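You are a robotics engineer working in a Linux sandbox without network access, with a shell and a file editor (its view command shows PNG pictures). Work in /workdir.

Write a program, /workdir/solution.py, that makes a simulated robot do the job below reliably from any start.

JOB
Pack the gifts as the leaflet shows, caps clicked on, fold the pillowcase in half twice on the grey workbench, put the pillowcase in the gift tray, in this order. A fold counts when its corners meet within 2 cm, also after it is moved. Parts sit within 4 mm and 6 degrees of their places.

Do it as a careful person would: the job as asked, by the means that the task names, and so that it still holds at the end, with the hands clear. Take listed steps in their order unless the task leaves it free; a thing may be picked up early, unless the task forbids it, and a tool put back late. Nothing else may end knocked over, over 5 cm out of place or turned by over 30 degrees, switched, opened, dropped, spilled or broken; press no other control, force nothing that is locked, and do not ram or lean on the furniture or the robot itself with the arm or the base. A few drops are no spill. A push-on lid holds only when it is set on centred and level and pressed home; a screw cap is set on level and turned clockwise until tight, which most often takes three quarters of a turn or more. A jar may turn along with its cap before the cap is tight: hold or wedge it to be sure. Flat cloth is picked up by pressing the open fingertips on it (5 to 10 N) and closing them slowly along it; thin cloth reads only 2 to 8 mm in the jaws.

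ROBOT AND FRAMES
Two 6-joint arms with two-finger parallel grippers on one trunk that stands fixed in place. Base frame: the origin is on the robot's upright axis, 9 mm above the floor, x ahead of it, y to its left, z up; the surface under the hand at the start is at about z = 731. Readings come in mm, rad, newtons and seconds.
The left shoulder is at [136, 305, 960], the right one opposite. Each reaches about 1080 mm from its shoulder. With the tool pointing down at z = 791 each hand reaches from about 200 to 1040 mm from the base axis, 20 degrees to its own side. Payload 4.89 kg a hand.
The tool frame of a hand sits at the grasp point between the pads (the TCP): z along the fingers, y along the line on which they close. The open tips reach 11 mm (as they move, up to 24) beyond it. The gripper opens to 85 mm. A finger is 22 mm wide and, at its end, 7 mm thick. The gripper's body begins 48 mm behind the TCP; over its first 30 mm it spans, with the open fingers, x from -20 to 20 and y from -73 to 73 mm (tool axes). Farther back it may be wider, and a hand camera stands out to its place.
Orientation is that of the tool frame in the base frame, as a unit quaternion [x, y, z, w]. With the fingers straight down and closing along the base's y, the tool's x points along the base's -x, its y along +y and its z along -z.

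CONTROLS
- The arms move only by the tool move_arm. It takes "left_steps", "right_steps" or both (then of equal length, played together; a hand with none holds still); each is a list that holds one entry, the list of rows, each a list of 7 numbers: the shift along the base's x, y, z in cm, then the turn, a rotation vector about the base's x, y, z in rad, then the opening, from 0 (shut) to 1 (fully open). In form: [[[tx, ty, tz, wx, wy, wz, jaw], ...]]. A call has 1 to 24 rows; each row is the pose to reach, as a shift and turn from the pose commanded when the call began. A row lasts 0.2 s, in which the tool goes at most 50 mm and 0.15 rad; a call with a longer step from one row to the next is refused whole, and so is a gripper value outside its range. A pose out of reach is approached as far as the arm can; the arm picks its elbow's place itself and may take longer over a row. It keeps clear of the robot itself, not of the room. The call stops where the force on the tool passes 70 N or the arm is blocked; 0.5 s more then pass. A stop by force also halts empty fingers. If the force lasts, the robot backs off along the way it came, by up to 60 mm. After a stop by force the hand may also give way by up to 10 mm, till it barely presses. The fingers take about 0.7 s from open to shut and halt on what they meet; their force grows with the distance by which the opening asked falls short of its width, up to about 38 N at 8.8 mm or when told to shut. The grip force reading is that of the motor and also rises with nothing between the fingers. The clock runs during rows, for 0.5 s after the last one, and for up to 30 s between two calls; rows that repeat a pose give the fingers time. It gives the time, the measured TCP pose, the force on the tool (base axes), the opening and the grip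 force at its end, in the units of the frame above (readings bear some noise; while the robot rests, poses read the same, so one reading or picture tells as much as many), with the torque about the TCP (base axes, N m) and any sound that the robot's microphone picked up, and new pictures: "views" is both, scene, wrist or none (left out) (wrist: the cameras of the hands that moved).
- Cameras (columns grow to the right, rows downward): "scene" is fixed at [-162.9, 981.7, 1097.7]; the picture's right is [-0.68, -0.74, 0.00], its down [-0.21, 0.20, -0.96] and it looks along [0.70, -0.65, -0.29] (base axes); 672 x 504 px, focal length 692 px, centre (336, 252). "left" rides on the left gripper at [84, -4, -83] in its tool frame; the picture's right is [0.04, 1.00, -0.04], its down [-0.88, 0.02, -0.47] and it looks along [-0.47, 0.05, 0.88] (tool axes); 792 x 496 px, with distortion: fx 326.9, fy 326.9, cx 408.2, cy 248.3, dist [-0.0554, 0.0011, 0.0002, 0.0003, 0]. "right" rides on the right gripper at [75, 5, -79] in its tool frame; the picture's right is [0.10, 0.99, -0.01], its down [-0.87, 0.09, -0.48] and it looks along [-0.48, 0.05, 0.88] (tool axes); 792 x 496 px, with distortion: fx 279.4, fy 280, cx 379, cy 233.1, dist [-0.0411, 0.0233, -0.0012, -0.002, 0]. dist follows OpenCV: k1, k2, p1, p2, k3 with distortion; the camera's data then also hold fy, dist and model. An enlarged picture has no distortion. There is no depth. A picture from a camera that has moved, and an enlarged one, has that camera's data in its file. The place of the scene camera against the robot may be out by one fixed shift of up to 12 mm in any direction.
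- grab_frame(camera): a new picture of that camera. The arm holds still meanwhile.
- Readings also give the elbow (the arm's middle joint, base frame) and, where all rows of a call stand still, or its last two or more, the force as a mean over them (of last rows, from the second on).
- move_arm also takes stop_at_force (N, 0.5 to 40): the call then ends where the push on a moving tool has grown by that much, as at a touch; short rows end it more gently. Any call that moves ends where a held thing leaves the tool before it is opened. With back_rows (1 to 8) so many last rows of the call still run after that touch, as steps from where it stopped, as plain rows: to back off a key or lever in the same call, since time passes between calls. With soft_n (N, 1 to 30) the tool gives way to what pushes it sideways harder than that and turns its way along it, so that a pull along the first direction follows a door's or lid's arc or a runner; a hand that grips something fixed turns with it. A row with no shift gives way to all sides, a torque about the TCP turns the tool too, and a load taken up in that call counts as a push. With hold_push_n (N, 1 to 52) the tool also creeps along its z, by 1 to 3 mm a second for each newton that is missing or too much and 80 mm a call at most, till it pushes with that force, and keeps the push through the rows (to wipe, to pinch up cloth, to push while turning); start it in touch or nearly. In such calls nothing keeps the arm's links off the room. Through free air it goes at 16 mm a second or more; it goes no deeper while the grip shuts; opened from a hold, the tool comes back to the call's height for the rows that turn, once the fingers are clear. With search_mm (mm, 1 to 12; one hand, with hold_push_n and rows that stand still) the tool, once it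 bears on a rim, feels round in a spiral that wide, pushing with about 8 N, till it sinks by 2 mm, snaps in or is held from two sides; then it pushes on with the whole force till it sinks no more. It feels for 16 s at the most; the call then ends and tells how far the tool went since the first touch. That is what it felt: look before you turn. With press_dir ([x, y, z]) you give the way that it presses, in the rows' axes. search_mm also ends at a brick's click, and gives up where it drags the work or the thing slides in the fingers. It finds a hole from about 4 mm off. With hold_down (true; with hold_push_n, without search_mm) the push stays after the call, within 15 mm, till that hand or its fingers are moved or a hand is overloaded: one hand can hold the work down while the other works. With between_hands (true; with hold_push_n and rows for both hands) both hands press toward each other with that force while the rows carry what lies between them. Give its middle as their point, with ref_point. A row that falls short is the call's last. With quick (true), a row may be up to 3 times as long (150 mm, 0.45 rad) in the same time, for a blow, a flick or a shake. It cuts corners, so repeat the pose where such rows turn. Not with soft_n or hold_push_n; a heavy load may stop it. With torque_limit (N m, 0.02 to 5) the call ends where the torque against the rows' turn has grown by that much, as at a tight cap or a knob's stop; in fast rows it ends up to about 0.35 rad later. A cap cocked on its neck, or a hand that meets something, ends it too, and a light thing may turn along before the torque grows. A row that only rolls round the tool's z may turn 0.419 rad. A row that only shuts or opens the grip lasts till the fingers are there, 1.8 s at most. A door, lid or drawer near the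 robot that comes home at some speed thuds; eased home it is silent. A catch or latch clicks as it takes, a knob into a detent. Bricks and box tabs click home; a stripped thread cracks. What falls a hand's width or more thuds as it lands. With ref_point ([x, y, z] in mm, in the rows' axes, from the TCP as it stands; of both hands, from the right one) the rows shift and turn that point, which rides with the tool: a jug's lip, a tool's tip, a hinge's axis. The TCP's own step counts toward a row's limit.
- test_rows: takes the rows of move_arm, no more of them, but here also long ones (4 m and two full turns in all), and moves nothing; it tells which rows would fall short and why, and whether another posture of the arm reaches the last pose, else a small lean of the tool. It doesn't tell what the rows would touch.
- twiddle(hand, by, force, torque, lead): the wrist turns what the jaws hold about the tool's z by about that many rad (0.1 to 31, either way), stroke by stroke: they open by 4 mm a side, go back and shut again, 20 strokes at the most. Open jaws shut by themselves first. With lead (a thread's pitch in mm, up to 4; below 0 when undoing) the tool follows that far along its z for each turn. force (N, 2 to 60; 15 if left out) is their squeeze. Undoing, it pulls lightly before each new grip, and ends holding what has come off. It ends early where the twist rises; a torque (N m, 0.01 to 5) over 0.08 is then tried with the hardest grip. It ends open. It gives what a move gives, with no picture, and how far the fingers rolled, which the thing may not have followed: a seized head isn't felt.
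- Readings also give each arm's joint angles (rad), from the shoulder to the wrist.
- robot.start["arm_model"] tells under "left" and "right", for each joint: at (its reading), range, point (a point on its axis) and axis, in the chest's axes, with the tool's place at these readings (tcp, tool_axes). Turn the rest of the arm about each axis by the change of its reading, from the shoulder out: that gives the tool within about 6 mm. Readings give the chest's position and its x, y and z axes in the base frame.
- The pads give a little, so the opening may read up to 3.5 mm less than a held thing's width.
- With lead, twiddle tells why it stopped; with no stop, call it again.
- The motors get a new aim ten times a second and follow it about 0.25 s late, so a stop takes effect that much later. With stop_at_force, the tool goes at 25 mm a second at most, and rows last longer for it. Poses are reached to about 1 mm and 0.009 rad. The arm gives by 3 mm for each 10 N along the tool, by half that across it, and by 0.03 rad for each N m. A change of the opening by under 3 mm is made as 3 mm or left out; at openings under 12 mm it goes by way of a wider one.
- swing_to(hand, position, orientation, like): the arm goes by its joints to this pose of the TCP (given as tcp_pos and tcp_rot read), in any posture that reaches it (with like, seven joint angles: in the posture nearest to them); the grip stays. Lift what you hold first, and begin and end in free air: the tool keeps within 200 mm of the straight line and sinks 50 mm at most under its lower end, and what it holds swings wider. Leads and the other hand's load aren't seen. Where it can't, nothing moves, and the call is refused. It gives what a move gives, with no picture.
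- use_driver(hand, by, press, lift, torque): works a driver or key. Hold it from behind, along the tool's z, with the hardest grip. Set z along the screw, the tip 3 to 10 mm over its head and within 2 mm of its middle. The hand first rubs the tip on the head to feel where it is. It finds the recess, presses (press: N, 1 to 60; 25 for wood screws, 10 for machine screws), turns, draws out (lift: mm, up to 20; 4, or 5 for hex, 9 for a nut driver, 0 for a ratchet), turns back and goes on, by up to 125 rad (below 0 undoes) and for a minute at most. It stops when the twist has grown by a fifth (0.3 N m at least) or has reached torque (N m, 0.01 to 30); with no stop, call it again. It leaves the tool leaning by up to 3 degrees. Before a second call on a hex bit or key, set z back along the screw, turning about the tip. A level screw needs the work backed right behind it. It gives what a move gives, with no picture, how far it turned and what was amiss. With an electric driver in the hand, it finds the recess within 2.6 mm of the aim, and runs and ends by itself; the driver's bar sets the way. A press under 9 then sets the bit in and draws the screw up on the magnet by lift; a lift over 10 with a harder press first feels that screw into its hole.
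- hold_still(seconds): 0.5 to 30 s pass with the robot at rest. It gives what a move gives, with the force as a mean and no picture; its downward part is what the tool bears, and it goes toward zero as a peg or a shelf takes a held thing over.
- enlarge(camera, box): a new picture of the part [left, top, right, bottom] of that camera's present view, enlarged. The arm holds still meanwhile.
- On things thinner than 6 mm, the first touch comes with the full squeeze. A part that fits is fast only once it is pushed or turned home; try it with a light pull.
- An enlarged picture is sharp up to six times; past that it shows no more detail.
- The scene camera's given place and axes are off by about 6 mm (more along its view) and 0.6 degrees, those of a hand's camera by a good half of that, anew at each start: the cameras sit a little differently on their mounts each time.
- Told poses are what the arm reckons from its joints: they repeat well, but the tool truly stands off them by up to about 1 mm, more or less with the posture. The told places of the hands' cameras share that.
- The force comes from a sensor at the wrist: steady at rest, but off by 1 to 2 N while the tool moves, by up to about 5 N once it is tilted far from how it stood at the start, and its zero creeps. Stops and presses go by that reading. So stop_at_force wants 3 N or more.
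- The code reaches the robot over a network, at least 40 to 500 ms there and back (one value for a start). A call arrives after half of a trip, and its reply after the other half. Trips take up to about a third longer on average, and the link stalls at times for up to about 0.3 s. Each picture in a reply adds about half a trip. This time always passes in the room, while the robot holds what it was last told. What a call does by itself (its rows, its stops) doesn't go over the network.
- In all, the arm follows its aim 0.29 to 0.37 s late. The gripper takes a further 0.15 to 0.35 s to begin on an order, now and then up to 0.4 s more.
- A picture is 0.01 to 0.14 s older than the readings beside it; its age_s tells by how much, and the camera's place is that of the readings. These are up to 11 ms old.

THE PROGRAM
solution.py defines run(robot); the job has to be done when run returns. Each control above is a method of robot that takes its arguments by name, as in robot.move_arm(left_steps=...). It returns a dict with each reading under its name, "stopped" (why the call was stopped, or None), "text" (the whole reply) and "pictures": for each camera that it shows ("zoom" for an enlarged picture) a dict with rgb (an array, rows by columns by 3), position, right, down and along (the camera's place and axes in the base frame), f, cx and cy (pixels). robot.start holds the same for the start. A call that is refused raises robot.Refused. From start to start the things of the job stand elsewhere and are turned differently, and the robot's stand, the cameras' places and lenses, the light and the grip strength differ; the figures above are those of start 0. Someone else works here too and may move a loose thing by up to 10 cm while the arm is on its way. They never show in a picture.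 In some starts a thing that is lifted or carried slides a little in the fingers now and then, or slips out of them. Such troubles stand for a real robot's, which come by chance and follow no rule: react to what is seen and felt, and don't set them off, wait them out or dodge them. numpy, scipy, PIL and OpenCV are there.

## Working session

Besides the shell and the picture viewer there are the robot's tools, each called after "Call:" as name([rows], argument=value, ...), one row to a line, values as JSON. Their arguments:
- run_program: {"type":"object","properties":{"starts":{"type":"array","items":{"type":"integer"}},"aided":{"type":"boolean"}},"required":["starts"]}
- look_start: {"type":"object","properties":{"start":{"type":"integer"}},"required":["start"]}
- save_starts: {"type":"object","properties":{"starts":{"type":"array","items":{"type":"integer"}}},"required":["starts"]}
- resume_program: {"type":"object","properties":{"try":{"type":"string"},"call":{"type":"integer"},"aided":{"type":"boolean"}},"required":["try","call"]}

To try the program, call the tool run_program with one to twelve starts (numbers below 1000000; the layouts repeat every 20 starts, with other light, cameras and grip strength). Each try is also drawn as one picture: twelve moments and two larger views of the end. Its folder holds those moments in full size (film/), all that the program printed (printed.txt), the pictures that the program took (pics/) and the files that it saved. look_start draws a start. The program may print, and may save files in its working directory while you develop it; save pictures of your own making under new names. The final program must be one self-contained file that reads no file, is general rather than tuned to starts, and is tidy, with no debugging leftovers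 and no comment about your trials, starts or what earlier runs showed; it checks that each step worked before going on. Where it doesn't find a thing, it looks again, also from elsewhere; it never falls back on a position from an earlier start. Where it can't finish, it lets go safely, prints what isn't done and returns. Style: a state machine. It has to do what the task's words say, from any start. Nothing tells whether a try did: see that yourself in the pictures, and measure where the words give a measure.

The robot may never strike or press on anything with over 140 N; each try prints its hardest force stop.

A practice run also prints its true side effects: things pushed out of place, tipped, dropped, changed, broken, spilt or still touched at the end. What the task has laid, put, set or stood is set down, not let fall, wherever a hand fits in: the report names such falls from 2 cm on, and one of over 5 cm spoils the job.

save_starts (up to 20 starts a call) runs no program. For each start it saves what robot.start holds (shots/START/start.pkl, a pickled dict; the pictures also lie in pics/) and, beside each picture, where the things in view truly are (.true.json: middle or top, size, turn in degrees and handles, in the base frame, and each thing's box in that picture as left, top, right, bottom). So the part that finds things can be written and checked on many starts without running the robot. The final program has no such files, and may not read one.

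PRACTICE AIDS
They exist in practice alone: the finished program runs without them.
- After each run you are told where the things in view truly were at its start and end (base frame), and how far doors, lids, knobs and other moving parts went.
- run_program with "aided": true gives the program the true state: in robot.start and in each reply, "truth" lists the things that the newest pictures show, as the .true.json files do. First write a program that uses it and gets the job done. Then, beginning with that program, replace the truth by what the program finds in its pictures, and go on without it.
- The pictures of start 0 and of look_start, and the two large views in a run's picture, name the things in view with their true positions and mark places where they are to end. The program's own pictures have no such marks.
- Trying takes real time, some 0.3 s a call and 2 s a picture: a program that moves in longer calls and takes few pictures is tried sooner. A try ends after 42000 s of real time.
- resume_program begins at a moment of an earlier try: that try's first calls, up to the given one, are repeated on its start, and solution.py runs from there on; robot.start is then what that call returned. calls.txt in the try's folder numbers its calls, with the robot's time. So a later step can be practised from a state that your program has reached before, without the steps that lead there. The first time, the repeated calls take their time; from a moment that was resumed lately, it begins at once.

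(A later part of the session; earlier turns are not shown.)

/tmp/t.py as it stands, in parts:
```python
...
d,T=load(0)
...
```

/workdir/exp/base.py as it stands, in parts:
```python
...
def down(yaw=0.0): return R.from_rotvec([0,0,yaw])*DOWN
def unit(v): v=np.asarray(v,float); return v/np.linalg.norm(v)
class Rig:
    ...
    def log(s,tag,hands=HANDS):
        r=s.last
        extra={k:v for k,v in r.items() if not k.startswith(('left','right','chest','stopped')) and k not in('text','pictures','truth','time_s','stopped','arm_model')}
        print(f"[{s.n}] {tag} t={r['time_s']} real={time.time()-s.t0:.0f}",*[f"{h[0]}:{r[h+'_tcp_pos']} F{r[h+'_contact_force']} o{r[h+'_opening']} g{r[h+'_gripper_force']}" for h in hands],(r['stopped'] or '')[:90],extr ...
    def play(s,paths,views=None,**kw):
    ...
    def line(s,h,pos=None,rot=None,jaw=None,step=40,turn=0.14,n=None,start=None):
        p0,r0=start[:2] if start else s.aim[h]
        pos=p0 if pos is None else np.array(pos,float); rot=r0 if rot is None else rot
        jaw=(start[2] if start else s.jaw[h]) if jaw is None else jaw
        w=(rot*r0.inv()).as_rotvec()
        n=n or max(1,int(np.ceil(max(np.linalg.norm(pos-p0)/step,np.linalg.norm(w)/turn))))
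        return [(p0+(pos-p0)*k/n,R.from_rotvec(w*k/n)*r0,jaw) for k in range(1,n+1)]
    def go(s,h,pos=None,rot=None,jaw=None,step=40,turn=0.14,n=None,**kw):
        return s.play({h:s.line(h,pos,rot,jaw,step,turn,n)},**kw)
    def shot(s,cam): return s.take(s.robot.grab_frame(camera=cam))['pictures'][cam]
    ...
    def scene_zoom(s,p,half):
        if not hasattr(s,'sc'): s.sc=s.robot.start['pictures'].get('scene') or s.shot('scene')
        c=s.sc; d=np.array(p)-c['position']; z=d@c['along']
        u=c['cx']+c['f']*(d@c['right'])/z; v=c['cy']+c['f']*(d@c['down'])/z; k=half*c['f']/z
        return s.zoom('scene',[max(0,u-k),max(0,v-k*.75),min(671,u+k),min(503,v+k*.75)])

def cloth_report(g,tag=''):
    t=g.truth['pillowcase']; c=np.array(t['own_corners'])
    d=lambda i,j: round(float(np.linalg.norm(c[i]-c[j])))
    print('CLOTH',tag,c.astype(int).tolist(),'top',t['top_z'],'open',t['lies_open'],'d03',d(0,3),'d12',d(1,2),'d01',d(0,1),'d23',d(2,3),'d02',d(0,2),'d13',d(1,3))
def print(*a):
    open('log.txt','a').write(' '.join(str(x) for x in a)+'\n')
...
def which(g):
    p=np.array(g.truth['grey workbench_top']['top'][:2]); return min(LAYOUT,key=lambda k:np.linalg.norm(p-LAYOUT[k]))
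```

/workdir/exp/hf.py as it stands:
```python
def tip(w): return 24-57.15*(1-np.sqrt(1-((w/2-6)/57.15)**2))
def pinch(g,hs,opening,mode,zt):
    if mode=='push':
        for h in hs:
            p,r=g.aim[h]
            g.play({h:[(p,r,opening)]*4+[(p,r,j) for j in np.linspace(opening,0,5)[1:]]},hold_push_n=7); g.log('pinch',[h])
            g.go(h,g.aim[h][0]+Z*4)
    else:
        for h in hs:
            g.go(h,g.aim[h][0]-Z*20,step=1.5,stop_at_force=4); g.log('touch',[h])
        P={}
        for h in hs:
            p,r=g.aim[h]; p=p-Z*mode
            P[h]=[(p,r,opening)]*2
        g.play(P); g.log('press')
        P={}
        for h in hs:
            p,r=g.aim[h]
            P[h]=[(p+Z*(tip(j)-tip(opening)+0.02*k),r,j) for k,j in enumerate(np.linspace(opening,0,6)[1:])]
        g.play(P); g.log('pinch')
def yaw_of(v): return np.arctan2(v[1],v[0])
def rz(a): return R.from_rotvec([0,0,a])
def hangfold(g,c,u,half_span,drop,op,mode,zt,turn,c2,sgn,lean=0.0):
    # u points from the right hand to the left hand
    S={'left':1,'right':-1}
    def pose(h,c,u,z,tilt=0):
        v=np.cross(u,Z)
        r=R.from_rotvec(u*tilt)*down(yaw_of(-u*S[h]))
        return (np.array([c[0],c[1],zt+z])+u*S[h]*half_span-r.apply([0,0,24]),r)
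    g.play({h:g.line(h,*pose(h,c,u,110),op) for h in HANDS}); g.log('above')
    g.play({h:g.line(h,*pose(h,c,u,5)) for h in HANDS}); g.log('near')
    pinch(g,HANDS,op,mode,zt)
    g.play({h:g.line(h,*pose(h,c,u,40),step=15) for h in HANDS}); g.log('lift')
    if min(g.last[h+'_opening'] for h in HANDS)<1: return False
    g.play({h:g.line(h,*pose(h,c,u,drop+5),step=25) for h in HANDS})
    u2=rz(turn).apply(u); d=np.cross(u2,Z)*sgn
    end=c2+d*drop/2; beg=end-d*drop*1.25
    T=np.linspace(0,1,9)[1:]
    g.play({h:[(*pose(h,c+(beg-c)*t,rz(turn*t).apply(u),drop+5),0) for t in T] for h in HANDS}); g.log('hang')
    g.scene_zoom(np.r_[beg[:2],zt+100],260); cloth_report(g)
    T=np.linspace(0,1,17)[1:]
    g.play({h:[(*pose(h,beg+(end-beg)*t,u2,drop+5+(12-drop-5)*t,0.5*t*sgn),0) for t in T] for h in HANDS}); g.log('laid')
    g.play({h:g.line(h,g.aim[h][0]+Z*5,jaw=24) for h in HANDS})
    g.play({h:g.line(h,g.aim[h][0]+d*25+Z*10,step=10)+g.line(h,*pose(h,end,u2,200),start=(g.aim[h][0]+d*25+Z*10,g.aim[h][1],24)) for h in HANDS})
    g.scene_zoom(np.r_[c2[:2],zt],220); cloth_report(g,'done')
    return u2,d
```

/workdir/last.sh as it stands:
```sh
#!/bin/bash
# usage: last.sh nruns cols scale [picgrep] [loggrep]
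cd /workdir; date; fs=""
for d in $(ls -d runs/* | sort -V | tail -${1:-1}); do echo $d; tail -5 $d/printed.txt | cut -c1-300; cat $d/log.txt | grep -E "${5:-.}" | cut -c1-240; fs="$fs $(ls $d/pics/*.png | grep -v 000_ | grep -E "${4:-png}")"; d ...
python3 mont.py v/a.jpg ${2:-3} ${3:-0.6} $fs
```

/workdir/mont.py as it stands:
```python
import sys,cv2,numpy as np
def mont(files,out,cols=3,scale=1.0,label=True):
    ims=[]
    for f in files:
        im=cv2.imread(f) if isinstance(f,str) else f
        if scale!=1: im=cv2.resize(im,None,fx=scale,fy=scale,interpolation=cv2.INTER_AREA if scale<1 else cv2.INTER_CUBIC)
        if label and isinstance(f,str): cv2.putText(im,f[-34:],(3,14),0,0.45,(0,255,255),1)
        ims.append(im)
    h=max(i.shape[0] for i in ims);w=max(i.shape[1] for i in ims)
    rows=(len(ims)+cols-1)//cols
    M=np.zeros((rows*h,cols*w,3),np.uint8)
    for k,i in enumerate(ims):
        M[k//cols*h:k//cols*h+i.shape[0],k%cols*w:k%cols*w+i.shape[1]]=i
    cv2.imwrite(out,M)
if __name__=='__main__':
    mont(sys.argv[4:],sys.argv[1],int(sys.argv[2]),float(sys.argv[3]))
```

Call:
run_program(starts=[2,3,4,8,10,12], aided=true)

```text
start 2: the program ran to its end; ended at 72 s after 29 calls; force stops 0; side effects: none; picture: runs/010_start2/film.png
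truly, at the start (base frame, mm): pillow mist bottle middle [635.0, 298.0, 797.0], turned -36.0 degrees; sleep balm jar middle [423.0, 363.0, 765.0], turned 90.0 degrees; lavender oil bottle middle [471.0, 255.0, 786.0], turned 107.0 degrees; white spray cap middle [612.0, 198.0, 761.0], turned 61.0 degrees; balm lid middle [395.0, 218.0, 755.0], turned -38.0 degrees; pillowcase middle [519.0, -63.0, 740.0], its own corners [[335.0, 120.0, 740.0], [295.0, -179.0, 740.0], [694.0, -237.0, 741.0], [734.0, 61.0, 740.0]], 100% lying open; grey workbench top [688.0, -114.0, 739.0], turned -97.0 degrees; gift tray top [415.0, -418.0, 743.0], turned -97.0 degrees; gift set leaflet middle [905.0, -176.0, 870.0], turned -117.0 degrees; small gift board middle [497.0, 267.0, 743.0], turned -97.0 degrees; gift tray middle [453.0, -423.0, 758.0], turned -97.0 degrees
truly, at the end (base frame, mm): pillow mist bottle middle [635.0, 298.0, 797.0], turned -36.0 degrees; sleep balm jar middle [423.0, 363.0, 765.0], turned 90.0 degrees; lavender oil bottle middle [471.0, 255.0, 786.0], turned 107.0 degrees; white spray cap middle [612.0, 198.0, 761.0], turned 61.0 degrees; balm lid middle [395.0, 218.0, 755.0], turned -38.0 degrees; pillowcase middle [485.0, -60.0, 745.0], its own corners [[592.0, 1.0, 740.0], [570.0, 26.0, 740.0], [571.0, 32.0, 741.0], [549.0, 18.0, 740.0]], 27% lying open; grey workbench top [688.0, -114.0, 739.0], turned -97.0 degrees; gift tray top [415.0, -418.0, 743.0], turned -97.0 degrees; small gift board middle [497.0, 267.0, 743.0], turned -97.0 degrees; gift tray middle [453.0, -423.0, 758.0], turned -97.0 degrees

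start 3: the program ran to its end; ended at 71 s after 29 calls; force stops 0; side effects: none; picture: runs/010_start3/film.png
truly, at the start (base frame, mm): pillow mist bottle middle [657.0, 317.0, 798.0], turned -26.0 degrees; sleep balm jar middle [437.0, 303.0, 767.0], turned 163.0 degrees; lavender oil bottle middle [507.0, 359.0, 786.0], turned -45.0 degrees; white spray cap middle [639.0, 359.0, 758.0], turned -110.0 degrees; balm lid middle [490.0, 230.0, 752.0], turned 162.0 degrees; pillowcase middle [558.0, -12.0, 737.0], its own corners [[353.0, 146.0, 737.0], [351.0, -156.0, 737.0], [754.0, -163.0, 738.0], [756.0, 138.0, 737.0]], 100% lying open; grey workbench top [732.0, -41.0, 736.0], turned -90.0 degrees; gift tray top [497.0, -377.0, 740.0], turned -90.0 degrees; small gift board middle [562.0, 317.0, 740.0], turned -63.0 degrees; gift tray middle [539.0, -377.0, 757.0], turned -90.0 degrees
truly, at the end (base frame, mm): pillow mist bottle middle [657.0, 317.0, 798.0], turned -26.0 degrees; sleep balm jar middle [437.0, 303.0, 767.0], turned 163.0 degrees; lavender oil bottle middle [507.0, 359.0, 786.0], turned -45.0 degrees; white spray cap middle [639.0, 359.0, 758.0], turned -110.0 degrees; balm lid middle [490.0, 230.0, 752.0], turned 162.0 degrees; pillowcase middle [531.0, -10.0, 740.0], its own corners [[627.0, 67.0, 737.0], [601.0, 85.0, 738.0], [600.0, 92.0, 738.0], [585.0, 85.0, 737.0]], 28% lying open; grey workbench top [732.0, -41.0, 736.0], turned -90.0 degrees; gift tray top [497.0, -377.0, 740.0], turned -90.0 degrees; small gift board middle [562.0, 317.0, 740.0], turned -63.0 degrees; gift tray middle [539.0, -377.0, 757.0], turned -90.0 degrees

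start 4: the program ran to its end; ended at 65 s after 29 calls; force stops 0; side effects: none; picture: runs/010_start4/film.png
truly, at the start (base frame, mm): pillow mist bottle middle [480.0, 418.0, 795.0], turned -55.0 degrees; sleep balm jar middle [420.0, 324.0, 759.0], turned -165.0 degrees; lavender oil bottle middle [671.0, 408.0, 784.0], turned -78.0 degrees; white spray cap middle [567.0, 419.0, 759.0], turned 160.0 degrees; balm lid middle [593.0, 349.0, 754.0], turned -82.0 degrees; pillowcase middle [576.0, 43.0, 738.0], its own corners [[369.0, 198.0, 739.0], [372.0, -104.0, 739.0], [774.0, -105.0, 740.0], [772.0, 196.0, 739.0]], 100% lying open; grey workbench top [751.0, 16.0, 738.0], turned -89.0 degrees; gift tray top [525.0, -323.0, 742.0], turned -89.0 degrees; gift tray middle [562.0, -323.0, 757.0], turned -89.0 degrees; small gift board middle [555.0, 390.0, 742.0], turned -106.0 degrees; gift set leaflet middle [945.0, 4.0, 875.0], turned -80.0 degrees
truly, at the end (base frame, mm): pillow mist bottle middle [480.0, 418.0, 795.0], turned -55.0 degrees; sleep balm jar middle [420.0, 324.0, 759.0], turned -165.0 degrees; lavender oil bottle middle [671.0, 408.0, 784.0], turned -78.0 degrees; white spray cap middle [567.0, 419.0, 759.0], turned 160.0 degrees; balm lid middle [593.0, 349.0, 754.0], turned -82.0 degrees; pillowcase middle [551.0, 51.0, 744.0], its own corners [[628.0, -50.0, 739.0], [630.0, -34.0, 739.0], [613.0, -45.0, 739.0], [621.0, -47.0, 743.0]], 26% lying open; grey workbench top [751.0, 16.0, 738.0], turned -89.0 degrees; gift tray top [525.0, -323.0, 742.0], turned -89.0 degrees; small gift board middle [555.0, 390.0, 742.0], turned -106.0 degrees; gift tray middle [562.0, -323.0, 757.0], turned -89.0 degrees

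start 8: the program ran to its end; ended at 61 s after 29 calls; force stops 0; side effects: none; picture: runs/010_start8/film.png
truly, at the start (base frame, mm): pillow mist bottle middle [598.0, 461.0, 810.0], turned 132.0 degrees; sleep balm jar middle [416.0, 514.0, 777.0], turned -55.0 degrees; lavender oil bottle middle [451.0, 429.0, 798.0], turned -88.0 degrees; white spray cap middle [553.0, 418.0, 772.0], turned -125.0 degrees; balm lid middle [656.0, 378.0, 766.0], turned 75.0 degrees; pillowcase middle [612.0, 130.0, 750.0], its own corners [[399.0, 278.0, 750.0], [412.0, -23.0, 750.0], [815.0, -11.0, 752.0], [802.0, 290.0, 750.0]], 100% lying open; grey workbench top [787.0, 110.0, 750.0], turned -87.0 degrees; gift tray top [570.0, -237.0, 753.0], turned -87.0 degrees; small gift board middle [560.0, 448.0, 754.0], turned -95.0 degrees; gift tray middle [610.0, -235.0, 769.0], turned -87.0 degrees
truly, at the end (base frame, mm): pillow mist bottle middle [598.0, 461.0, 810.0], turned 132.0 degrees; sleep balm jar middle [416.0, 514.0, 777.0], turned -55.0 degrees; lavender oil bottle middle [451.0, 429.0, 798.0], turned -88.0 degrees; white spray cap middle [553.0, 418.0, 772.0], turned -125.0 degrees; balm lid middle [656.0, 378.0, 766.0], turned 75.0 degrees; pillowcase middle [577.0, 126.0, 758.0], its own corners [[663.0, 41.0, 751.0], [646.0, 37.0, 752.0], [645.0, 38.0, 750.0], [655.0, 42.0, 755.0]], 26% lying open; grey workbench top [787.0, 110.0, 750.0], turned -87.0 degrees; small gift board middle [560.0, 448.0, 754.0], turned -95.0 degrees; gift tray middle [610.0, -235.0, 769.0], turned -87.0 degrees

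start 10: the program ran to its end; ended at 69 s after 29 calls; force stops 0; side effects: none; picture: runs/010_start10/film.png
truly, at the start (base frame, mm): pillow mist bottle middle [697.0, 281.0, 799.0], turned 156.0 degrees; sleep balm jar middle [488.0, 337.0, 768.0], turned 90.0 degrees; lavender oil bottle middle [733.0, 214.0, 787.0], turned -3.0 degrees; white spray cap middle [728.0, 346.0, 762.0], turned -174.0 degrees; balm lid middle [611.0, 272.0, 756.0], turned -81.0 degrees; pillowcase middle [609.0, -26.0, 741.0], its own corners [[428.0, 158.0, 741.0], [385.0, -140.0, 741.0], [783.0, -202.0, 743.0], [826.0, 96.0, 741.0]], 100% lying open; grey workbench top [778.0, -79.0, 740.0], turned -98.0 degrees; gift tray top [501.0, -380.0, 744.0], turned -98.0 degrees; small gift board middle [634.0, 313.0, 744.0], turned -109.0 degrees; gift tray middle [540.0, -385.0, 760.0], turned -98.0 degrees
truly, at the end (base frame, mm): pillow mist bottle middle [697.0, 281.0, 799.0], turned 156.0 degrees; sleep balm jar middle [488.0, 337.0, 768.0], turned 90.0 degrees; lavender oil bottle middle [733.0, 214.0, 787.0], turned -3.0 degrees; white spray cap middle [728.0, 346.0, 762.0], turned -174.0 degrees; balm lid middle [611.0, 272.0, 756.0], turned -81.0 degrees; pillowcase middle [577.0, -23.0, 746.0], its own corners [[681.0, 36.0, 741.0], [665.0, 65.0, 742.0], [664.0, 67.0, 744.0], [654.0, 53.0, 741.0]], 29% lying open; grey workbench top [778.0, -79.0, 740.0], turned -98.0 degrees; small gift board middle [634.0, 313.0, 744.0], turned -109.0 degrees; gift tray middle [540.0, -385.0, 760.0], turned -98.0 degrees

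start 12: the program ran to its end; ended at 61 s after 29 calls; force stops 0; side effects: none; picture: runs/010_start12/film.png
truly, at the start (base frame, mm): pillow mist bottle middle [539.0, 95.0, 803.0], turned -4.0 degrees; sleep balm jar middle [502.0, 199.0, 772.0], turned 177.0 degrees; lavender oil bottle middle [641.0, 201.0, 790.0], turned -66.0 degrees; white spray cap middle [751.0, 102.0, 763.0], turned -3.0 degrees; balm lid middle [798.0, 147.0, 756.0], turned -66.0 degrees; pillowcase middle [602.0, -167.0, 740.0], its own corners [[441.0, 35.0, 740.0], [367.0, -257.0, 740.0], [756.0, -361.0, 742.0], [830.0, -69.0, 740.0]], 100% lying open; grey workbench top [764.0, -238.0, 740.0], turned -104.0 degrees; gift tray top [453.0, -507.0, 744.0], turned -104.0 degrees; small gift board middle [649.0, 142.0, 744.0], turned -92.0 degrees; gift set leaflet middle [958.0, -319.0, 874.0], turned -104.0 degrees; gift tray middle [495.0, -517.0, 761.0], turned -104.0 degrees
truly, at the end (base frame, mm): pillow mist bottle middle [539.0, 95.0, 803.0], turned -4.0 degrees; sleep balm jar middle [502.0, 199.0, 772.0], turned 177.0 degrees; lavender oil bottle middle [641.0, 201.0, 790.0], turned -66.0 degrees; white spray cap middle [751.0, 102.0, 763.0], turned -3.0 degrees; balm lid middle [798.0, 147.0, 756.0], turned -66.0 degrees; pillowcase middle [589.0, -192.0, 748.0], its own corners [[558.0, -206.0, 740.0], [697.0, -203.0, 741.0], [678.0, -91.0, 743.0], [675.0, -98.0, 741.0]], 31% lying open; grey workbench top [764.0, -238.0, 740.0], turned -104.0 degrees; gift tray top [453.0, -507.0, 744.0], turned -104.0 degrees; small gift board middle [649.0, 142.0, 744.0], turned -92.0 degrees; gift tray middle [495.0, -517.0, 761.0], turned -104.0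 degrees
```

```bash
/workdir/last.sh 6 4 0.7 "0[2-9]._" "CLOTH done|lift|limit|block"
```

```text
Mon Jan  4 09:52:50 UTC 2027
runs/010_start2
[7] lift t=19.5 real=49 l:[533.4, 69.4, 802.8] F[-0.3, -0.3, -0.4] o2.5 g14.7 r:[495.4, -187.5, 802.5] F[0.0, 0.5, -0.4] o2.5 g11.0  
CLOTH done [[379, 71, 740], [662, -30, 740], [663, -28, 742], [378, 70, 741]] top 754.0 open 0.52 d03 2 d12 3 d01 300 d23 301 d02 301 d13 301
[22] lift t=58.0 real=183 l:[514.0, 1.8, 803.0] F[-0.4, -2.3, -0.7] o3.6 g24.2 r:[465.5, -134.0, 802.5] F[1.4, 1.5, 0.0] o3.9 g5.7  
CLOTH done [[592, 1, 740], [570, 26, 740], [571, 32, 741], [549, 18, 740]] top 771.0 open 0.27 d03 46 d12 6 d01 33 d23 26 d02 37 d13 22
runs/010_start3
[7] lift t=16.2 real=37 l:[556.0, 121.4, 800.1] F[0.0, -0.2, -0.2] o2.4 g21.9 r:[550.7, -138.8, 799.6] F[0.7, 0.2, -0.6] o2.4 g24.6  
CLOTH done [[418, 120, 737], [702, 18, 737], [703, 20, 739], [418, 119, 739]] top 751.0 open 0.53 d03 2 d12 3 d01 302 d23 302 d02 302 d13 301
[22] lift t=55.8 real=183 l:[554.0, 50.9, 800.6] F[0.0, -0.4, -0.6] o4.1 g9.6 r:[501.5, -96.0, 799.1] F[0.4, 0.6, -1.2] o4.1 g24.8  
CLOTH done [[627, 67, 737], [601, 85, 738], [600, 92, 738], [585, 85, 737]] top 760.0 open 0.28 d03 46 d12 7 d01 32 d23 17 d02 37 d13 16
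runs/010_start4
[7] lift t=18.9 real=58 l:[571.8, 176.3, 801.8] F[-0.2, -0.7, 0.1] o2.3 g24.3 r:[571.6, -83.9, 801.5] F[0.1, 0.9, 0.1] o2.3 g21.8  
CLOTH done [[725, 24, 739], [442, -79, 739], [440, -85, 741], [721, 23, 741]] top 755.0 open 0.53 d03 5 d12 7 d01 301 d23 301 d02 305 d13 297
[22] lift t=52.5 real=154 l:[520.6, 134.8, 802.3] F[0.4, -0.9, -0.3] o2.9 g39.8 r:[575.3, -11.0, 802.2] F[-0.3, 1.5, -0.4] o4.1 g39.5  
CLOTH done [[628, -50, 739], [630, -34, 739], [613, -45, 739], [621, -47, 743]] top 771.0 open 0.26 d03 9 d12 20 d01 16 d23 9 d02 16 d13 16
runs/010_start8
[7] lift t=17.9 real=42 l:[603.5, 263.4, 813.8] F[0.3, -1.4, -0.1] o2.3 g28.1 r:[610.7, 3.1, 813.7] F[0.1, 1.2, -1.0] o2.3 g22.1  
CLOTH done [[760, 127, 750], [488, -2, 751], [484, -7, 753], [755, 125, 752]] top 765.0 open 0.54 d03 6 d12 7 d01 301 d23 301 d02 307 d13 296
[22] lift t=48.2 real=140 l:[542.2, 227.0, 814.2] F[0.8, -0.9, 0.1] o6.4 g32.8 r:[612.9, 78.0, 813.6] F[-0.6, 0.9, -0.4] o3.5 g42.4  
CLOTH done [[663, 41, 751], [646, 37, 752], [645, 38, 750], [655, 42, 755]] top 779.0 open 0.26 d03 9 d12 2 d01 17 d23 12 d02 18 d13 11
runs/010_start10
[7] lift t=23.4 real=60 l:[625.8, 106.6, 804.2] F[0.1, -0.1, -0.1] o2.8 g13.4 r:[585.3, -149.9, 803.4] F[0.0, 0.3, -0.1] o2.5 g29.3  
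CLOTH done [[482, 119, 741], [756, -8, 742], [756, -5, 745], [481, 117, 743]] top 757.0 open 0.53 d03 3 d12 4 d01 302 d23 301 d02 301 d13 302
[22] lift t=56.2 real=152 l:[610.5, 38.0, 804.2] F[0.2, -0.5, -0.3] o11.5 g27.1 r:[546.4, -104.3, 804.4] F[0.4, 0.3, -0.4] o3.1 g11.4  
CLOTH done [[681, 36, 741], [665, 65, 742], [664, 67, 744], [654, 53, 741]] top 775.0 open 0.29 d03 32 d12 3 d01 33 d23 17 d02 35 d13 16
runs/010_start12
[7] lift t=16.2 real=38 l:[631.7, -38.0, 804.4] F[0.1, 0.2, 0.0] o2.4 g14.6 r:[564.9, -288.5, 803.2] F[0.1, 0.4, -0.6] o2.4 g18.3  
CLOTH done [[475, -21, 740], [749, -146, 741], [750, -144, 743], [474, -22, 742]] top 755.0 open 0.52 d03 2 d12 3 d01 301 d23 302 d02 301 d13 302
[22] lift t=47.6 real=133 l:[604.4, -99.7, 803.8] F[0.0, -0.1, -0.2] o2.4 g21.0 r:[536.9, -249.0, 803.3] F[0.5, 0.1, -0.6] o3.2 g3.7  
CLOTH done [[558, -206, 740], [697, -203, 741], [678, -91, 743], [675, -98, 741]] top 774.0 open 0.31 d03 159 d12 114 d01 139 d23 8 d02 166 d13 107
```

View /workdir/v/a.jpg

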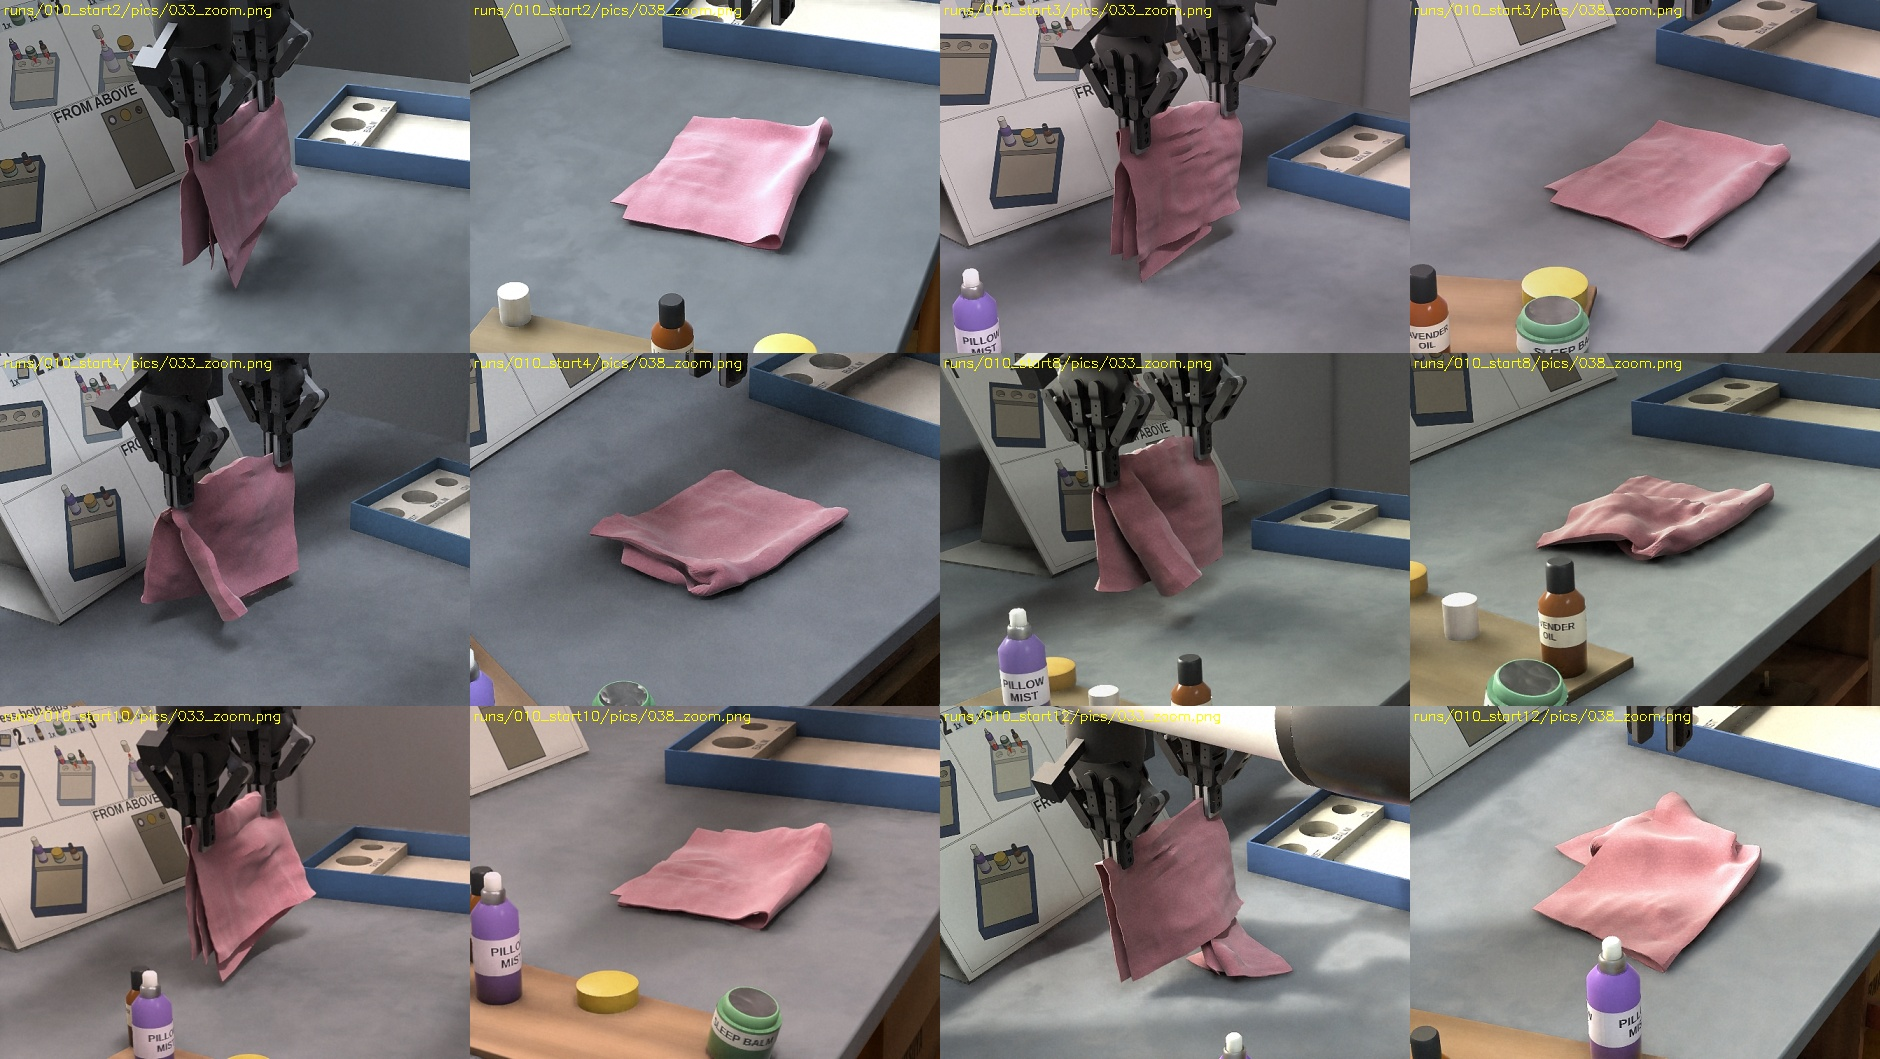

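```bash
cd /workdir && cat > exp/c7.py <<'E'
def corners(g): return np.array(g.truth['pillowcase']['own_corners'])
def run(robot):
    g=Rig(robot); w=which(g)
    ang={4:-70,3:70,12:65}[w]
    C=corners(g); zt=g.truth['grey workbench_top']['top'][2]
    nl,nr,fr,fl=C
    ex=unit((fl+fr-nl-nr)*[1,1,0]); ey=np.cross(Z,ex)
    c=C.mean(0)
    o=hangfold(g,c,ey,130,200,44,2.5,zt,np.radians(ang)-yaw_of(ex),c-ex*20,-1)
    C=corners(g); nl,nr,fr,fl=C
    u=unit((nl+fl-nr-fr)*[1,1,0]); d=-np.cross(u,Z)
    e=C.mean(0); e[2]=zt; c2=e+d*97
    u2=d*np.sign(d[1])
    g.play({h:g.line(h,np.r_[c2[:2],zt+220]+u2*s*260,down(yaw_of(-u2*s))) for h,s in (('left',1),('right',-1))})
    ht,ho=('left','right') if d[1]>0 else ('right','left')
    home=g.aim[ht][0]
    if w!=12:
        for off in (175,190):
            g.go(ht,e+d*off+Z*70,jaw=60)
            for a in (0,-55,-110,55,110):
                p=e+d*off+u*a
                g.play({ht:[(p+Z*45,g.aim[ht][1],60),(p+Z*27,g.aim[ht][1],60),(p+Z*21,g.aim[ht][1],60)]+[(p+Z*(tip(60)-1),g.aim[ht][1],60)]*2}); g.log('pat',[ht])
                g.go(ht,p+Z*45)
            g.go(ht,home); g.scene_zoom(c2,200); cloth_report(g,'patted')
    r=g.aim[ho][1]
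    trials={3:[(44,7,4),(44,10,8),(44,15,4),(60,10,6),(36,10,4),(44,5,4)],4:[(44,10,1),(44,10,8),(44,20,4),(70,10,6),(36,15,4),(50,7,10)],12:[(44,7,4),(44,10,8),(44,15,4),(60,10,6),(36,10,4),(44,5,4),(44,10,1),(44,20,4)]}[w]
    for op,f,n in trials:
        C0=corners(g); e=C0.mean(0); e[2]=zt
        p=e+d*25
        g.go(ho,p+Z*60,r,jaw=op); g.go(ho,p+Z*(tip(op)+6),step=15)
        p,_=g.aim[ho]
        g.play({ho:[(p,r,op)]*5+[(p,r,j) for j in np.linspace(op,0,n+1)[1:]]},hold_push_n=f); g.log('pinch',[ho])
        g.go(ho,g.aim[ho][0]+Z*5,r)
        g.shot(ho); C1=corners(g)
        print('TRIAL',op,f,n,'open',g.last[ho+'_opening'],'in: bottom',-(C1[0]-C0[0])@u//1,(C1[1]-C0[1])@u//1,'top',-(C1[3]-C0[3])@u//1,(C1[2]-C0[2])@u//1)
        p,_=g.aim[ho]
        g.play({ho:[(p,r,0)]*3+[(p,r,j) for j in np.linspace(0,op+10,4)[1:]]},hold_push_n=7)
        g.go(ho,g.aim[ho][0]+Z*40,r); g.shot(ho); cloth_report(g,'after')
E
cat exp/base.py exp/hf.py exp/c7.py > solution.py
```

```text
(no output)
```

Call:
run_program(starts=[3,4,12], aided=true)

```text
start 3: the program ran to its end; ended at 195 s after 89 calls; force stops 0; side effects: none; picture: runs/011_start3/film.png
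truly, at the start (base frame, mm): pillow mist bottle middle [657.0, 317.0, 798.0], turned -26.0 degrees; sleep balm jar middle [437.0, 303.0, 767.0], turned 163.0 degrees; lavender oil bottle middle [507.0, 359.0, 786.0], turned -45.0 degrees; white spray cap middle [639.0, 359.0, 758.0], turned -110.0 degrees; balm lid middle [490.0, 230.0, 752.0], turned 162.0 degrees; pillowcase middle [558.0, -12.0, 737.0], its own corners [[353.0, 146.0, 737.0], [351.0, -156.0, 737.0], [754.0, -163.0, 738.0], [756.0, 138.0, 737.0]], 100% lying open; grey workbench top [732.0, -41.0, 736.0], turned -90.0 degrees; gift tray top [497.0, -377.0, 740.0], turned -90.0 degrees; small gift board middle [562.0, 317.0, 740.0], turned -63.0 degrees; gift tray middle [539.0, -377.0, 757.0], turned -90.0 degrees
truly, at the end (base frame, mm): pillow mist bottle middle [657.0, 317.0, 798.0], turned -26.0 degrees; sleep balm jar middle [437.0, 303.0, 767.0], turned 163.0 degrees; lavender oil bottle middle [507.0, 359.0, 786.0], turned -45.0 degrees; white spray cap middle [639.0, 359.0, 758.0], turned -110.0 degrees; balm lid middle [490.0, 230.0, 752.0], turned 162.0 degrees; pillowcase middle [535.0, -16.0, 739.0], its own corners [[429.0, 121.0, 737.0], [684.0, 39.0, 737.0], [689.0, 39.0, 739.0], [445.0, 127.0, 737.0]], 49% lying open; grey workbench top [732.0, -41.0, 736.0], turned -90.0 degrees; gift tray top [497.0, -377.0, 740.0], turned -90.0 degrees; small gift board middle [562.0, 317.0, 740.0], turned -63.0 degrees; gift tray middle [539.0, -377.0, 757.0], turned -90.0 degrees; gift set leaflet middle [957.0, -128.0, 878.0], turned -99.0 degrees

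start 4: the program ran to its end; ended at 169 s after 89 calls; force stops 0; side effects: none; picture: runs/011_start4/film.png
truly, at the start (base frame, mm): pillow mist bottle middle [480.0, 418.0, 795.0], turned -55.0 degrees; sleep balm jar middle [420.0, 324.0, 759.0], turned -165.0 degrees; lavender oil bottle middle [671.0, 408.0, 784.0], turned -78.0 degrees; white spray cap middle [567.0, 419.0, 759.0], turned 160.0 degrees; balm lid middle [593.0, 349.0, 754.0], turned -82.0 degrees; pillowcase middle [576.0, 43.0, 738.0], its own corners [[369.0, 198.0, 739.0], [372.0, -104.0, 739.0], [774.0, -105.0, 740.0], [772.0, 196.0, 739.0]], 100% lying open; grey workbench top [751.0, 16.0, 738.0], turned -89.0 degrees; gift tray top [525.0, -323.0, 742.0], turned -89.0 degrees; gift tray middle [562.0, -323.0, 757.0], turned -89.0 degrees; small gift board middle [555.0, 390.0, 742.0], turned -106.0 degrees; gift set leaflet middle [945.0, 4.0, 875.0], turned -80.0 degrees
truly, at the end (base frame, mm): pillow mist bottle middle [480.0, 418.0, 795.0], turned -55.0 degrees; sleep balm jar middle [420.0, 324.0, 759.0], turned -165.0 degrees; lavender oil bottle middle [671.0, 408.0, 784.0], turned -78.0 degrees; white spray cap middle [567.0, 419.0, 759.0], turned 160.0 degrees; balm lid middle [593.0, 349.0, 754.0], turned -82.0 degrees; pillowcase middle [548.0, 49.0, 741.0], its own corners [[716.0, 0.0, 739.0], [450.0, -87.0, 740.0], [455.0, -93.0, 742.0], [713.0, 5.0, 741.0]], 50% lying open; grey workbench top [751.0, 16.0, 738.0], turned -89.0 degrees; gift tray top [525.0, -323.0, 742.0], turned -89.0 degrees; small gift board middle [555.0, 390.0, 742.0], turned -106.0 degrees; gift tray middle [562.0, -323.0, 757.0], turned -89.0 degrees; gift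 set leaflet middle [945.0, 4.0, 875.0], turned -80.0 degrees

start 12: the program ran to its end; ended at 164 s after 79 calls; force stops 0; side effects: none; picture: runs/011_start12/film.png
truly, at the start (base frame, mm): pillow mist bottle middle [539.0, 95.0, 803.0], turned -4.0 degrees; sleep balm jar middle [502.0, 199.0, 772.0], turned 177.0 degrees; lavender oil bottle middle [641.0, 201.0, 790.0], turned -66.0 degrees; white spray cap middle [751.0, 102.0, 763.0], turned -3.0 degrees; balm lid middle [798.0, 147.0, 756.0], turned -66.0 degrees; pillowcase middle [602.0, -167.0, 740.0], its own corners [[441.0, 35.0, 740.0], [367.0, -257.0, 740.0], [756.0, -361.0, 742.0], [830.0, -69.0, 740.0]], 100% lying open; grey workbench top [764.0, -238.0, 740.0], turned -104.0 degrees; gift tray top [453.0, -507.0, 744.0], turned -104.0 degrees; small gift board middle [649.0, 142.0, 744.0], turned -92.0 degrees; gift set leaflet middle [958.0, -319.0, 874.0], turned -104.0 degrees; gift tray middle [495.0, -517.0, 761.0], turned -104.0 degrees
truly, at the end (base frame, mm): pillow mist bottle middle [539.0, 95.0, 803.0], turned -4.0 degrees; sleep balm jar middle [502.0, 199.0, 772.0], turned 177.0 degrees; lavender oil bottle middle [641.0, 201.0, 790.0], turned -66.0 degrees; white spray cap middle [751.0, 102.0, 763.0], turned -3.0 degrees; balm lid middle [798.0, 147.0, 756.0], turned -66.0 degrees; pillowcase middle [592.0, -161.0, 742.0], its own corners [[515.0, -9.0, 740.0], [757.0, -144.0, 741.0], [753.0, -129.0, 742.0], [525.0, -9.0, 742.0]], 49% lying open; grey workbench top [764.0, -238.0, 740.0], turned -104.0 degrees; gift tray top [453.0, -507.0, 744.0], turned -104.0 degrees; small gift board middle [649.0, 142.0, 744.0], turned -92.0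 degrees; gift tray middle [495.0, -517.0, 761.0], turned -104.0 degrees; gift set leaflet middle [958.0, -319.0, 874.0], turned -104.0 degrees
```

```bash
cd /workdir; ./last.sh 3 4 0.6 "zoom" "CLOTH (done|patted)|TRIAL|limit|block"; grep -h -E "pat |pinch" runs/011_start3/log.txt | cut -c1-110 | tail -9; python3 mont.py v/a.jpg 4 0.55 $(ls runs/011_start3/pics/*.png | tail -15 | head -8) $(ls runs/011_start12/pics/*.png | tail -16 | head -4)
```

```text
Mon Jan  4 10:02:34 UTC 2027
runs/011_start3
CLOTH done [[418, 120, 737], [702, 17, 737], [703, 19, 739], [418, 119, 739]] top 751.0 open 0.53 d03 2 d12 3 d01 302 d23 302 d02 302 d13 302
CLOTH patted [[420, 114, 737], [698, 9, 737], [699, 11, 739], [420, 112, 739]] top 750.0 open 0.52 d03 3 d12 3 d01 297 d23 297 d02 297 d13 296
CLOTH patted [[420, 113, 737], [698, 8, 737], [698, 10, 739], [420, 111, 739]] top 751.0 open 0.52 d03 3 d12 3 d01 297 d23 296 d02 296 d13 296
TRIAL 44 7 4 open 2.4 in: bottom 15.0 15.0 top 18.0 17.0
TRIAL 44 10 8 open 6.1 in: bottom 8.0 12.0 top 19.0 12.0
TRIAL 44 15 4 open 2.4 in: bottom -2.0 24.0 top 0.0 25.0
TRIAL 60 10 6 open 3.1 in: bottom 17.0 24.0 top 16.0 24.0
TRIAL 36 10 4 open 2.4 in: bottom 0.0 4.0 top -2.0 3.0
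TRIAL 44 5 4 open 2.7 in: bottom 1.0 10.0 top 6.0 10.0
runs/011_start4
CLOTH done [[725, 23, 739], [442, -80, 739], [440, -85, 741], [721, 23, 741]] top 755.0 open 0.54 d03 4 d12 6 d01 301 d23 301 d02 305 d13 297
CLOTH patted [[723, 26, 739], [437, -69, 739], [435, -75, 742], [718, 27, 741]] top 753.0 open 0.53 d03 5 d12 7 d01 301 d23 301 d02 305 d13 297
CLOTH patted [[723, 26, 739], [436, -68, 739], [434, -74, 742], [718, 28, 741]] top 754.0 open 0.53 d03 6 d12 7 d01 302 d23 302 d02 306 d13 298
TRIAL 44 10 1 open 2.3 in: bottom 20.0 23.0 top 21.0 23.0
TRIAL 44 10 8 open 2.9 in: bottom 17.0 14.0 top 17.0 17.0
TRIAL 44 20 4 open 3.2 in: bottom 21.0 23.0 top 20.0 24.0
TRIAL 70 10 6 open 4.1 in: bottom 35.0 35.0 top 34.0 35.0
TRIAL 36 15 4 open 3.2 in: bottom 17.0 11.0 top 17.0 14.0
TRIAL 50 7 10 open 3.5 in: bottom 27.0 25.0 top 27.0 27.0
runs/011_start12
CLOTH done [[475, -20, 740], [750, -146, 741], [750, -144, 743], [475, -22, 742]] top 754.0 open 0.52 d03 3 d12 3 d01 302 d23 301 d02 302 d13 302
TRIAL 44 7 4 open 2.4 in: bottom 16.0 16.0 top 20.0 20.0
TRIAL 44 10 8 open 4.8 in: bottom 16.0 9.0 top 20.0 8.0
TRIAL 44 15 4 open 7.6 in: bottom 13.0 7.0 top 21.0 7.0
TRIAL 60 10 6 open 4.0 in: bottom 31.0 24.0 top 31.0 25.0
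TRIAL 36 10 4 open 2.8 in: bottom 6.0 1.0 top 6.0 0.0
TRIAL 44 5 4 open 2.8 in: bottom 4.0 2.0 top 6.0 3.0
TRIAL 44 10 1 open 4.8 in: bottom 9.0 5.0 top 9.0 5.0
TRIAL 44 20 4 open 6.8 in: bottom 12.0 7.0 top 13.0 9.0
[34] pat t=70.7 real=155 r:[600.4, -147.8, 756.4] F[-0.7, -1.9, 8.1] o61.2 g2.4  
[36] pat t=74.6 real=161 r:[444.0, -92.2, 756.5] F[0.0, -2.3, 8.8] o60.9 g1.4  
[38] pat t=78.1 real=168 r:[392.9, -73.7, 755.7] F[1.3, -1.2, 7.1] o61.2 g2.1  
[44] pinch t=95.1 real=207 l:[551.4, 36.4, 763.0] F[-0.2, -1.7, 6.6] o2.4 g5.1  
[52] pinch t=114.0 real=266 l:[550.4, 46.0, 763.4] F[2.5, -1.2, 8.5] o7.5 g10.1  
[60] pinch t=129.4 real=314 l:[551.9, 54.6, 762.9] F[1.2, -0.3, 15.4] o2.4 g24.7  
[68] pinch t=148.8 real=380 l:[552.8, 58.9, 762.9] F[-0.8, -0.3, 11.1] o3.1 g6.8  
[76] pinch t=167.7 real=440 l:[551.1, 61.1, 762.9] F[1.3, 0.1, 8.5] o6.1 g3.9  
[84] pinch t=187.4 real=492 l:[551.6, 58.6, 762.8] F[-0.7, 0.4, 4.5] o2.7 g5.9  
```

View /workdir/v/a.jpg

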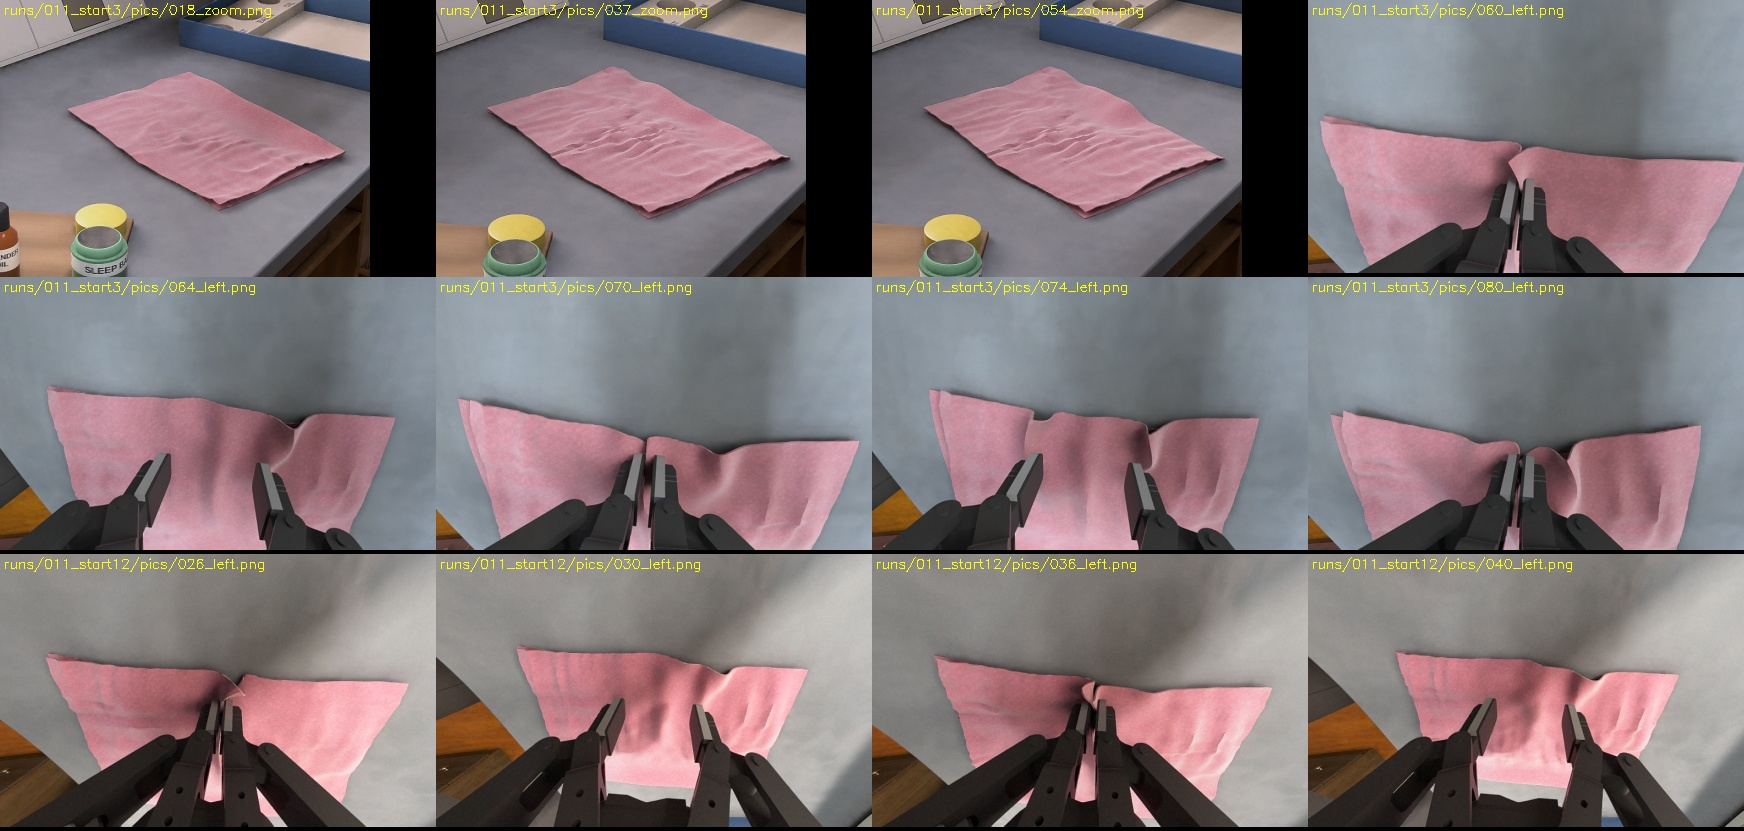

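```bash
cd /workdir && python3 - <<'E'
s=open('exp/hf.py').read()
s=s.replace("""    if mode=='push':
        for h in hs:
            p,r=g.aim[h]
            g.play({h:[(p,r,opening)]*4+[(p,r,j) for j in np.linspace(opening,0,5)[1:]]},hold_push_n=7); g.log('pinch',[h])
            g.go(h,g.aim[h][0]+Z*4)
""","""    if isinstance(mode,tuple):
        try:
            g.play({h:[(*g.aim[h],opening)]*6+[(*g.aim[h],j) for j in np.linspace(opening,0,mode[1]+1)[1:]] for h in hs},hold_push_n=mode[0]); g.log('pinch')
        except g.robot.Refused as e:
            print('refused',e); pinch(g,hs,opening,mode[0]/2,zt)
""")
s=s.replace("sgn,lean=0.0)","sgn,pics=False,extra=0,ratio=1.25)")
s=s.replace("    if min(g.last","    if pics: g.scene_zoom(np.r_[c[:2],zt+20],180); cloth_report(g,'lift')\n    if min(g.last")
s=s.replace("    g.scene_zoom(np.r_[beg[:2],zt+100],260); cloth_report(g)","    if pics: g.scene_zoom(np.r_[beg[:2],zt+80],180); cloth_report(g,'hang')")
s=s.replace("beg=end-d*drop*1.25","beg=end-d*drop*ratio")
s=s.replace("g.log('laid')","g.log('laid')\n    if pics: g.scene_zoom(np.r_[c2[:2],zt+20],180); cloth_report(g,'laid')")
s=s.replace("np.r_[c2[:2],zt],220)","np.r_[c2[:2],zt],180)")
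open('exp/hf.py','w').write(s)
E
cat > exp/c8.py <<'E'
def corners(g): return np.array(g.truth['pillowcase']['own_corners'])
def run(robot):
    g=Rig(robot)
    op2,mode2,a,b={4:(70,(10,2),20,150),3:(70,(10,2),20,165),10:(70,5.0,20,180),8:(85,(10,3),25,160),13:(56,(12,1),20,155),15:(60,6.0,25,160)}[which(g)]
    C=corners(g); zt=g.truth['grey workbench_top']['top'][2]
    nl,nr,fr,fl=C
    ex=unit((fl+fr-nl-nr)*[1,1,0]); ey=np.cross(Z,ex)
    c=C.mean(0)
    o=hangfold(g,c,ey,130,200,48,(8,1),zt,np.radians(-72)-yaw_of(ex),c-ex*25,-1)
    if not o: return
    C=corners(g); nl,nr,fr,fl=C
    u=unit((nl+fl-nr-fr)*[1,1,0]); d=-np.cross(u,Z)
    c2=C.mean(0)+d*(a+b)/2
    u2=d*np.sign(d[1])
    g.play({h:g.line(h,np.r_[c2[:2],zt+220]+u2*s*140,down(yaw_of(-u2*s))) for h,s in (('left',1),('right',-1))})
    hangfold(g,c2,u2,(b-a)/2,150,op2,mode2,zt,0,c,-1,True,ratio=1.4)
E
cat exp/base.py exp/hf.py exp/c8.py > solution.py
```

```text
(no output)
```

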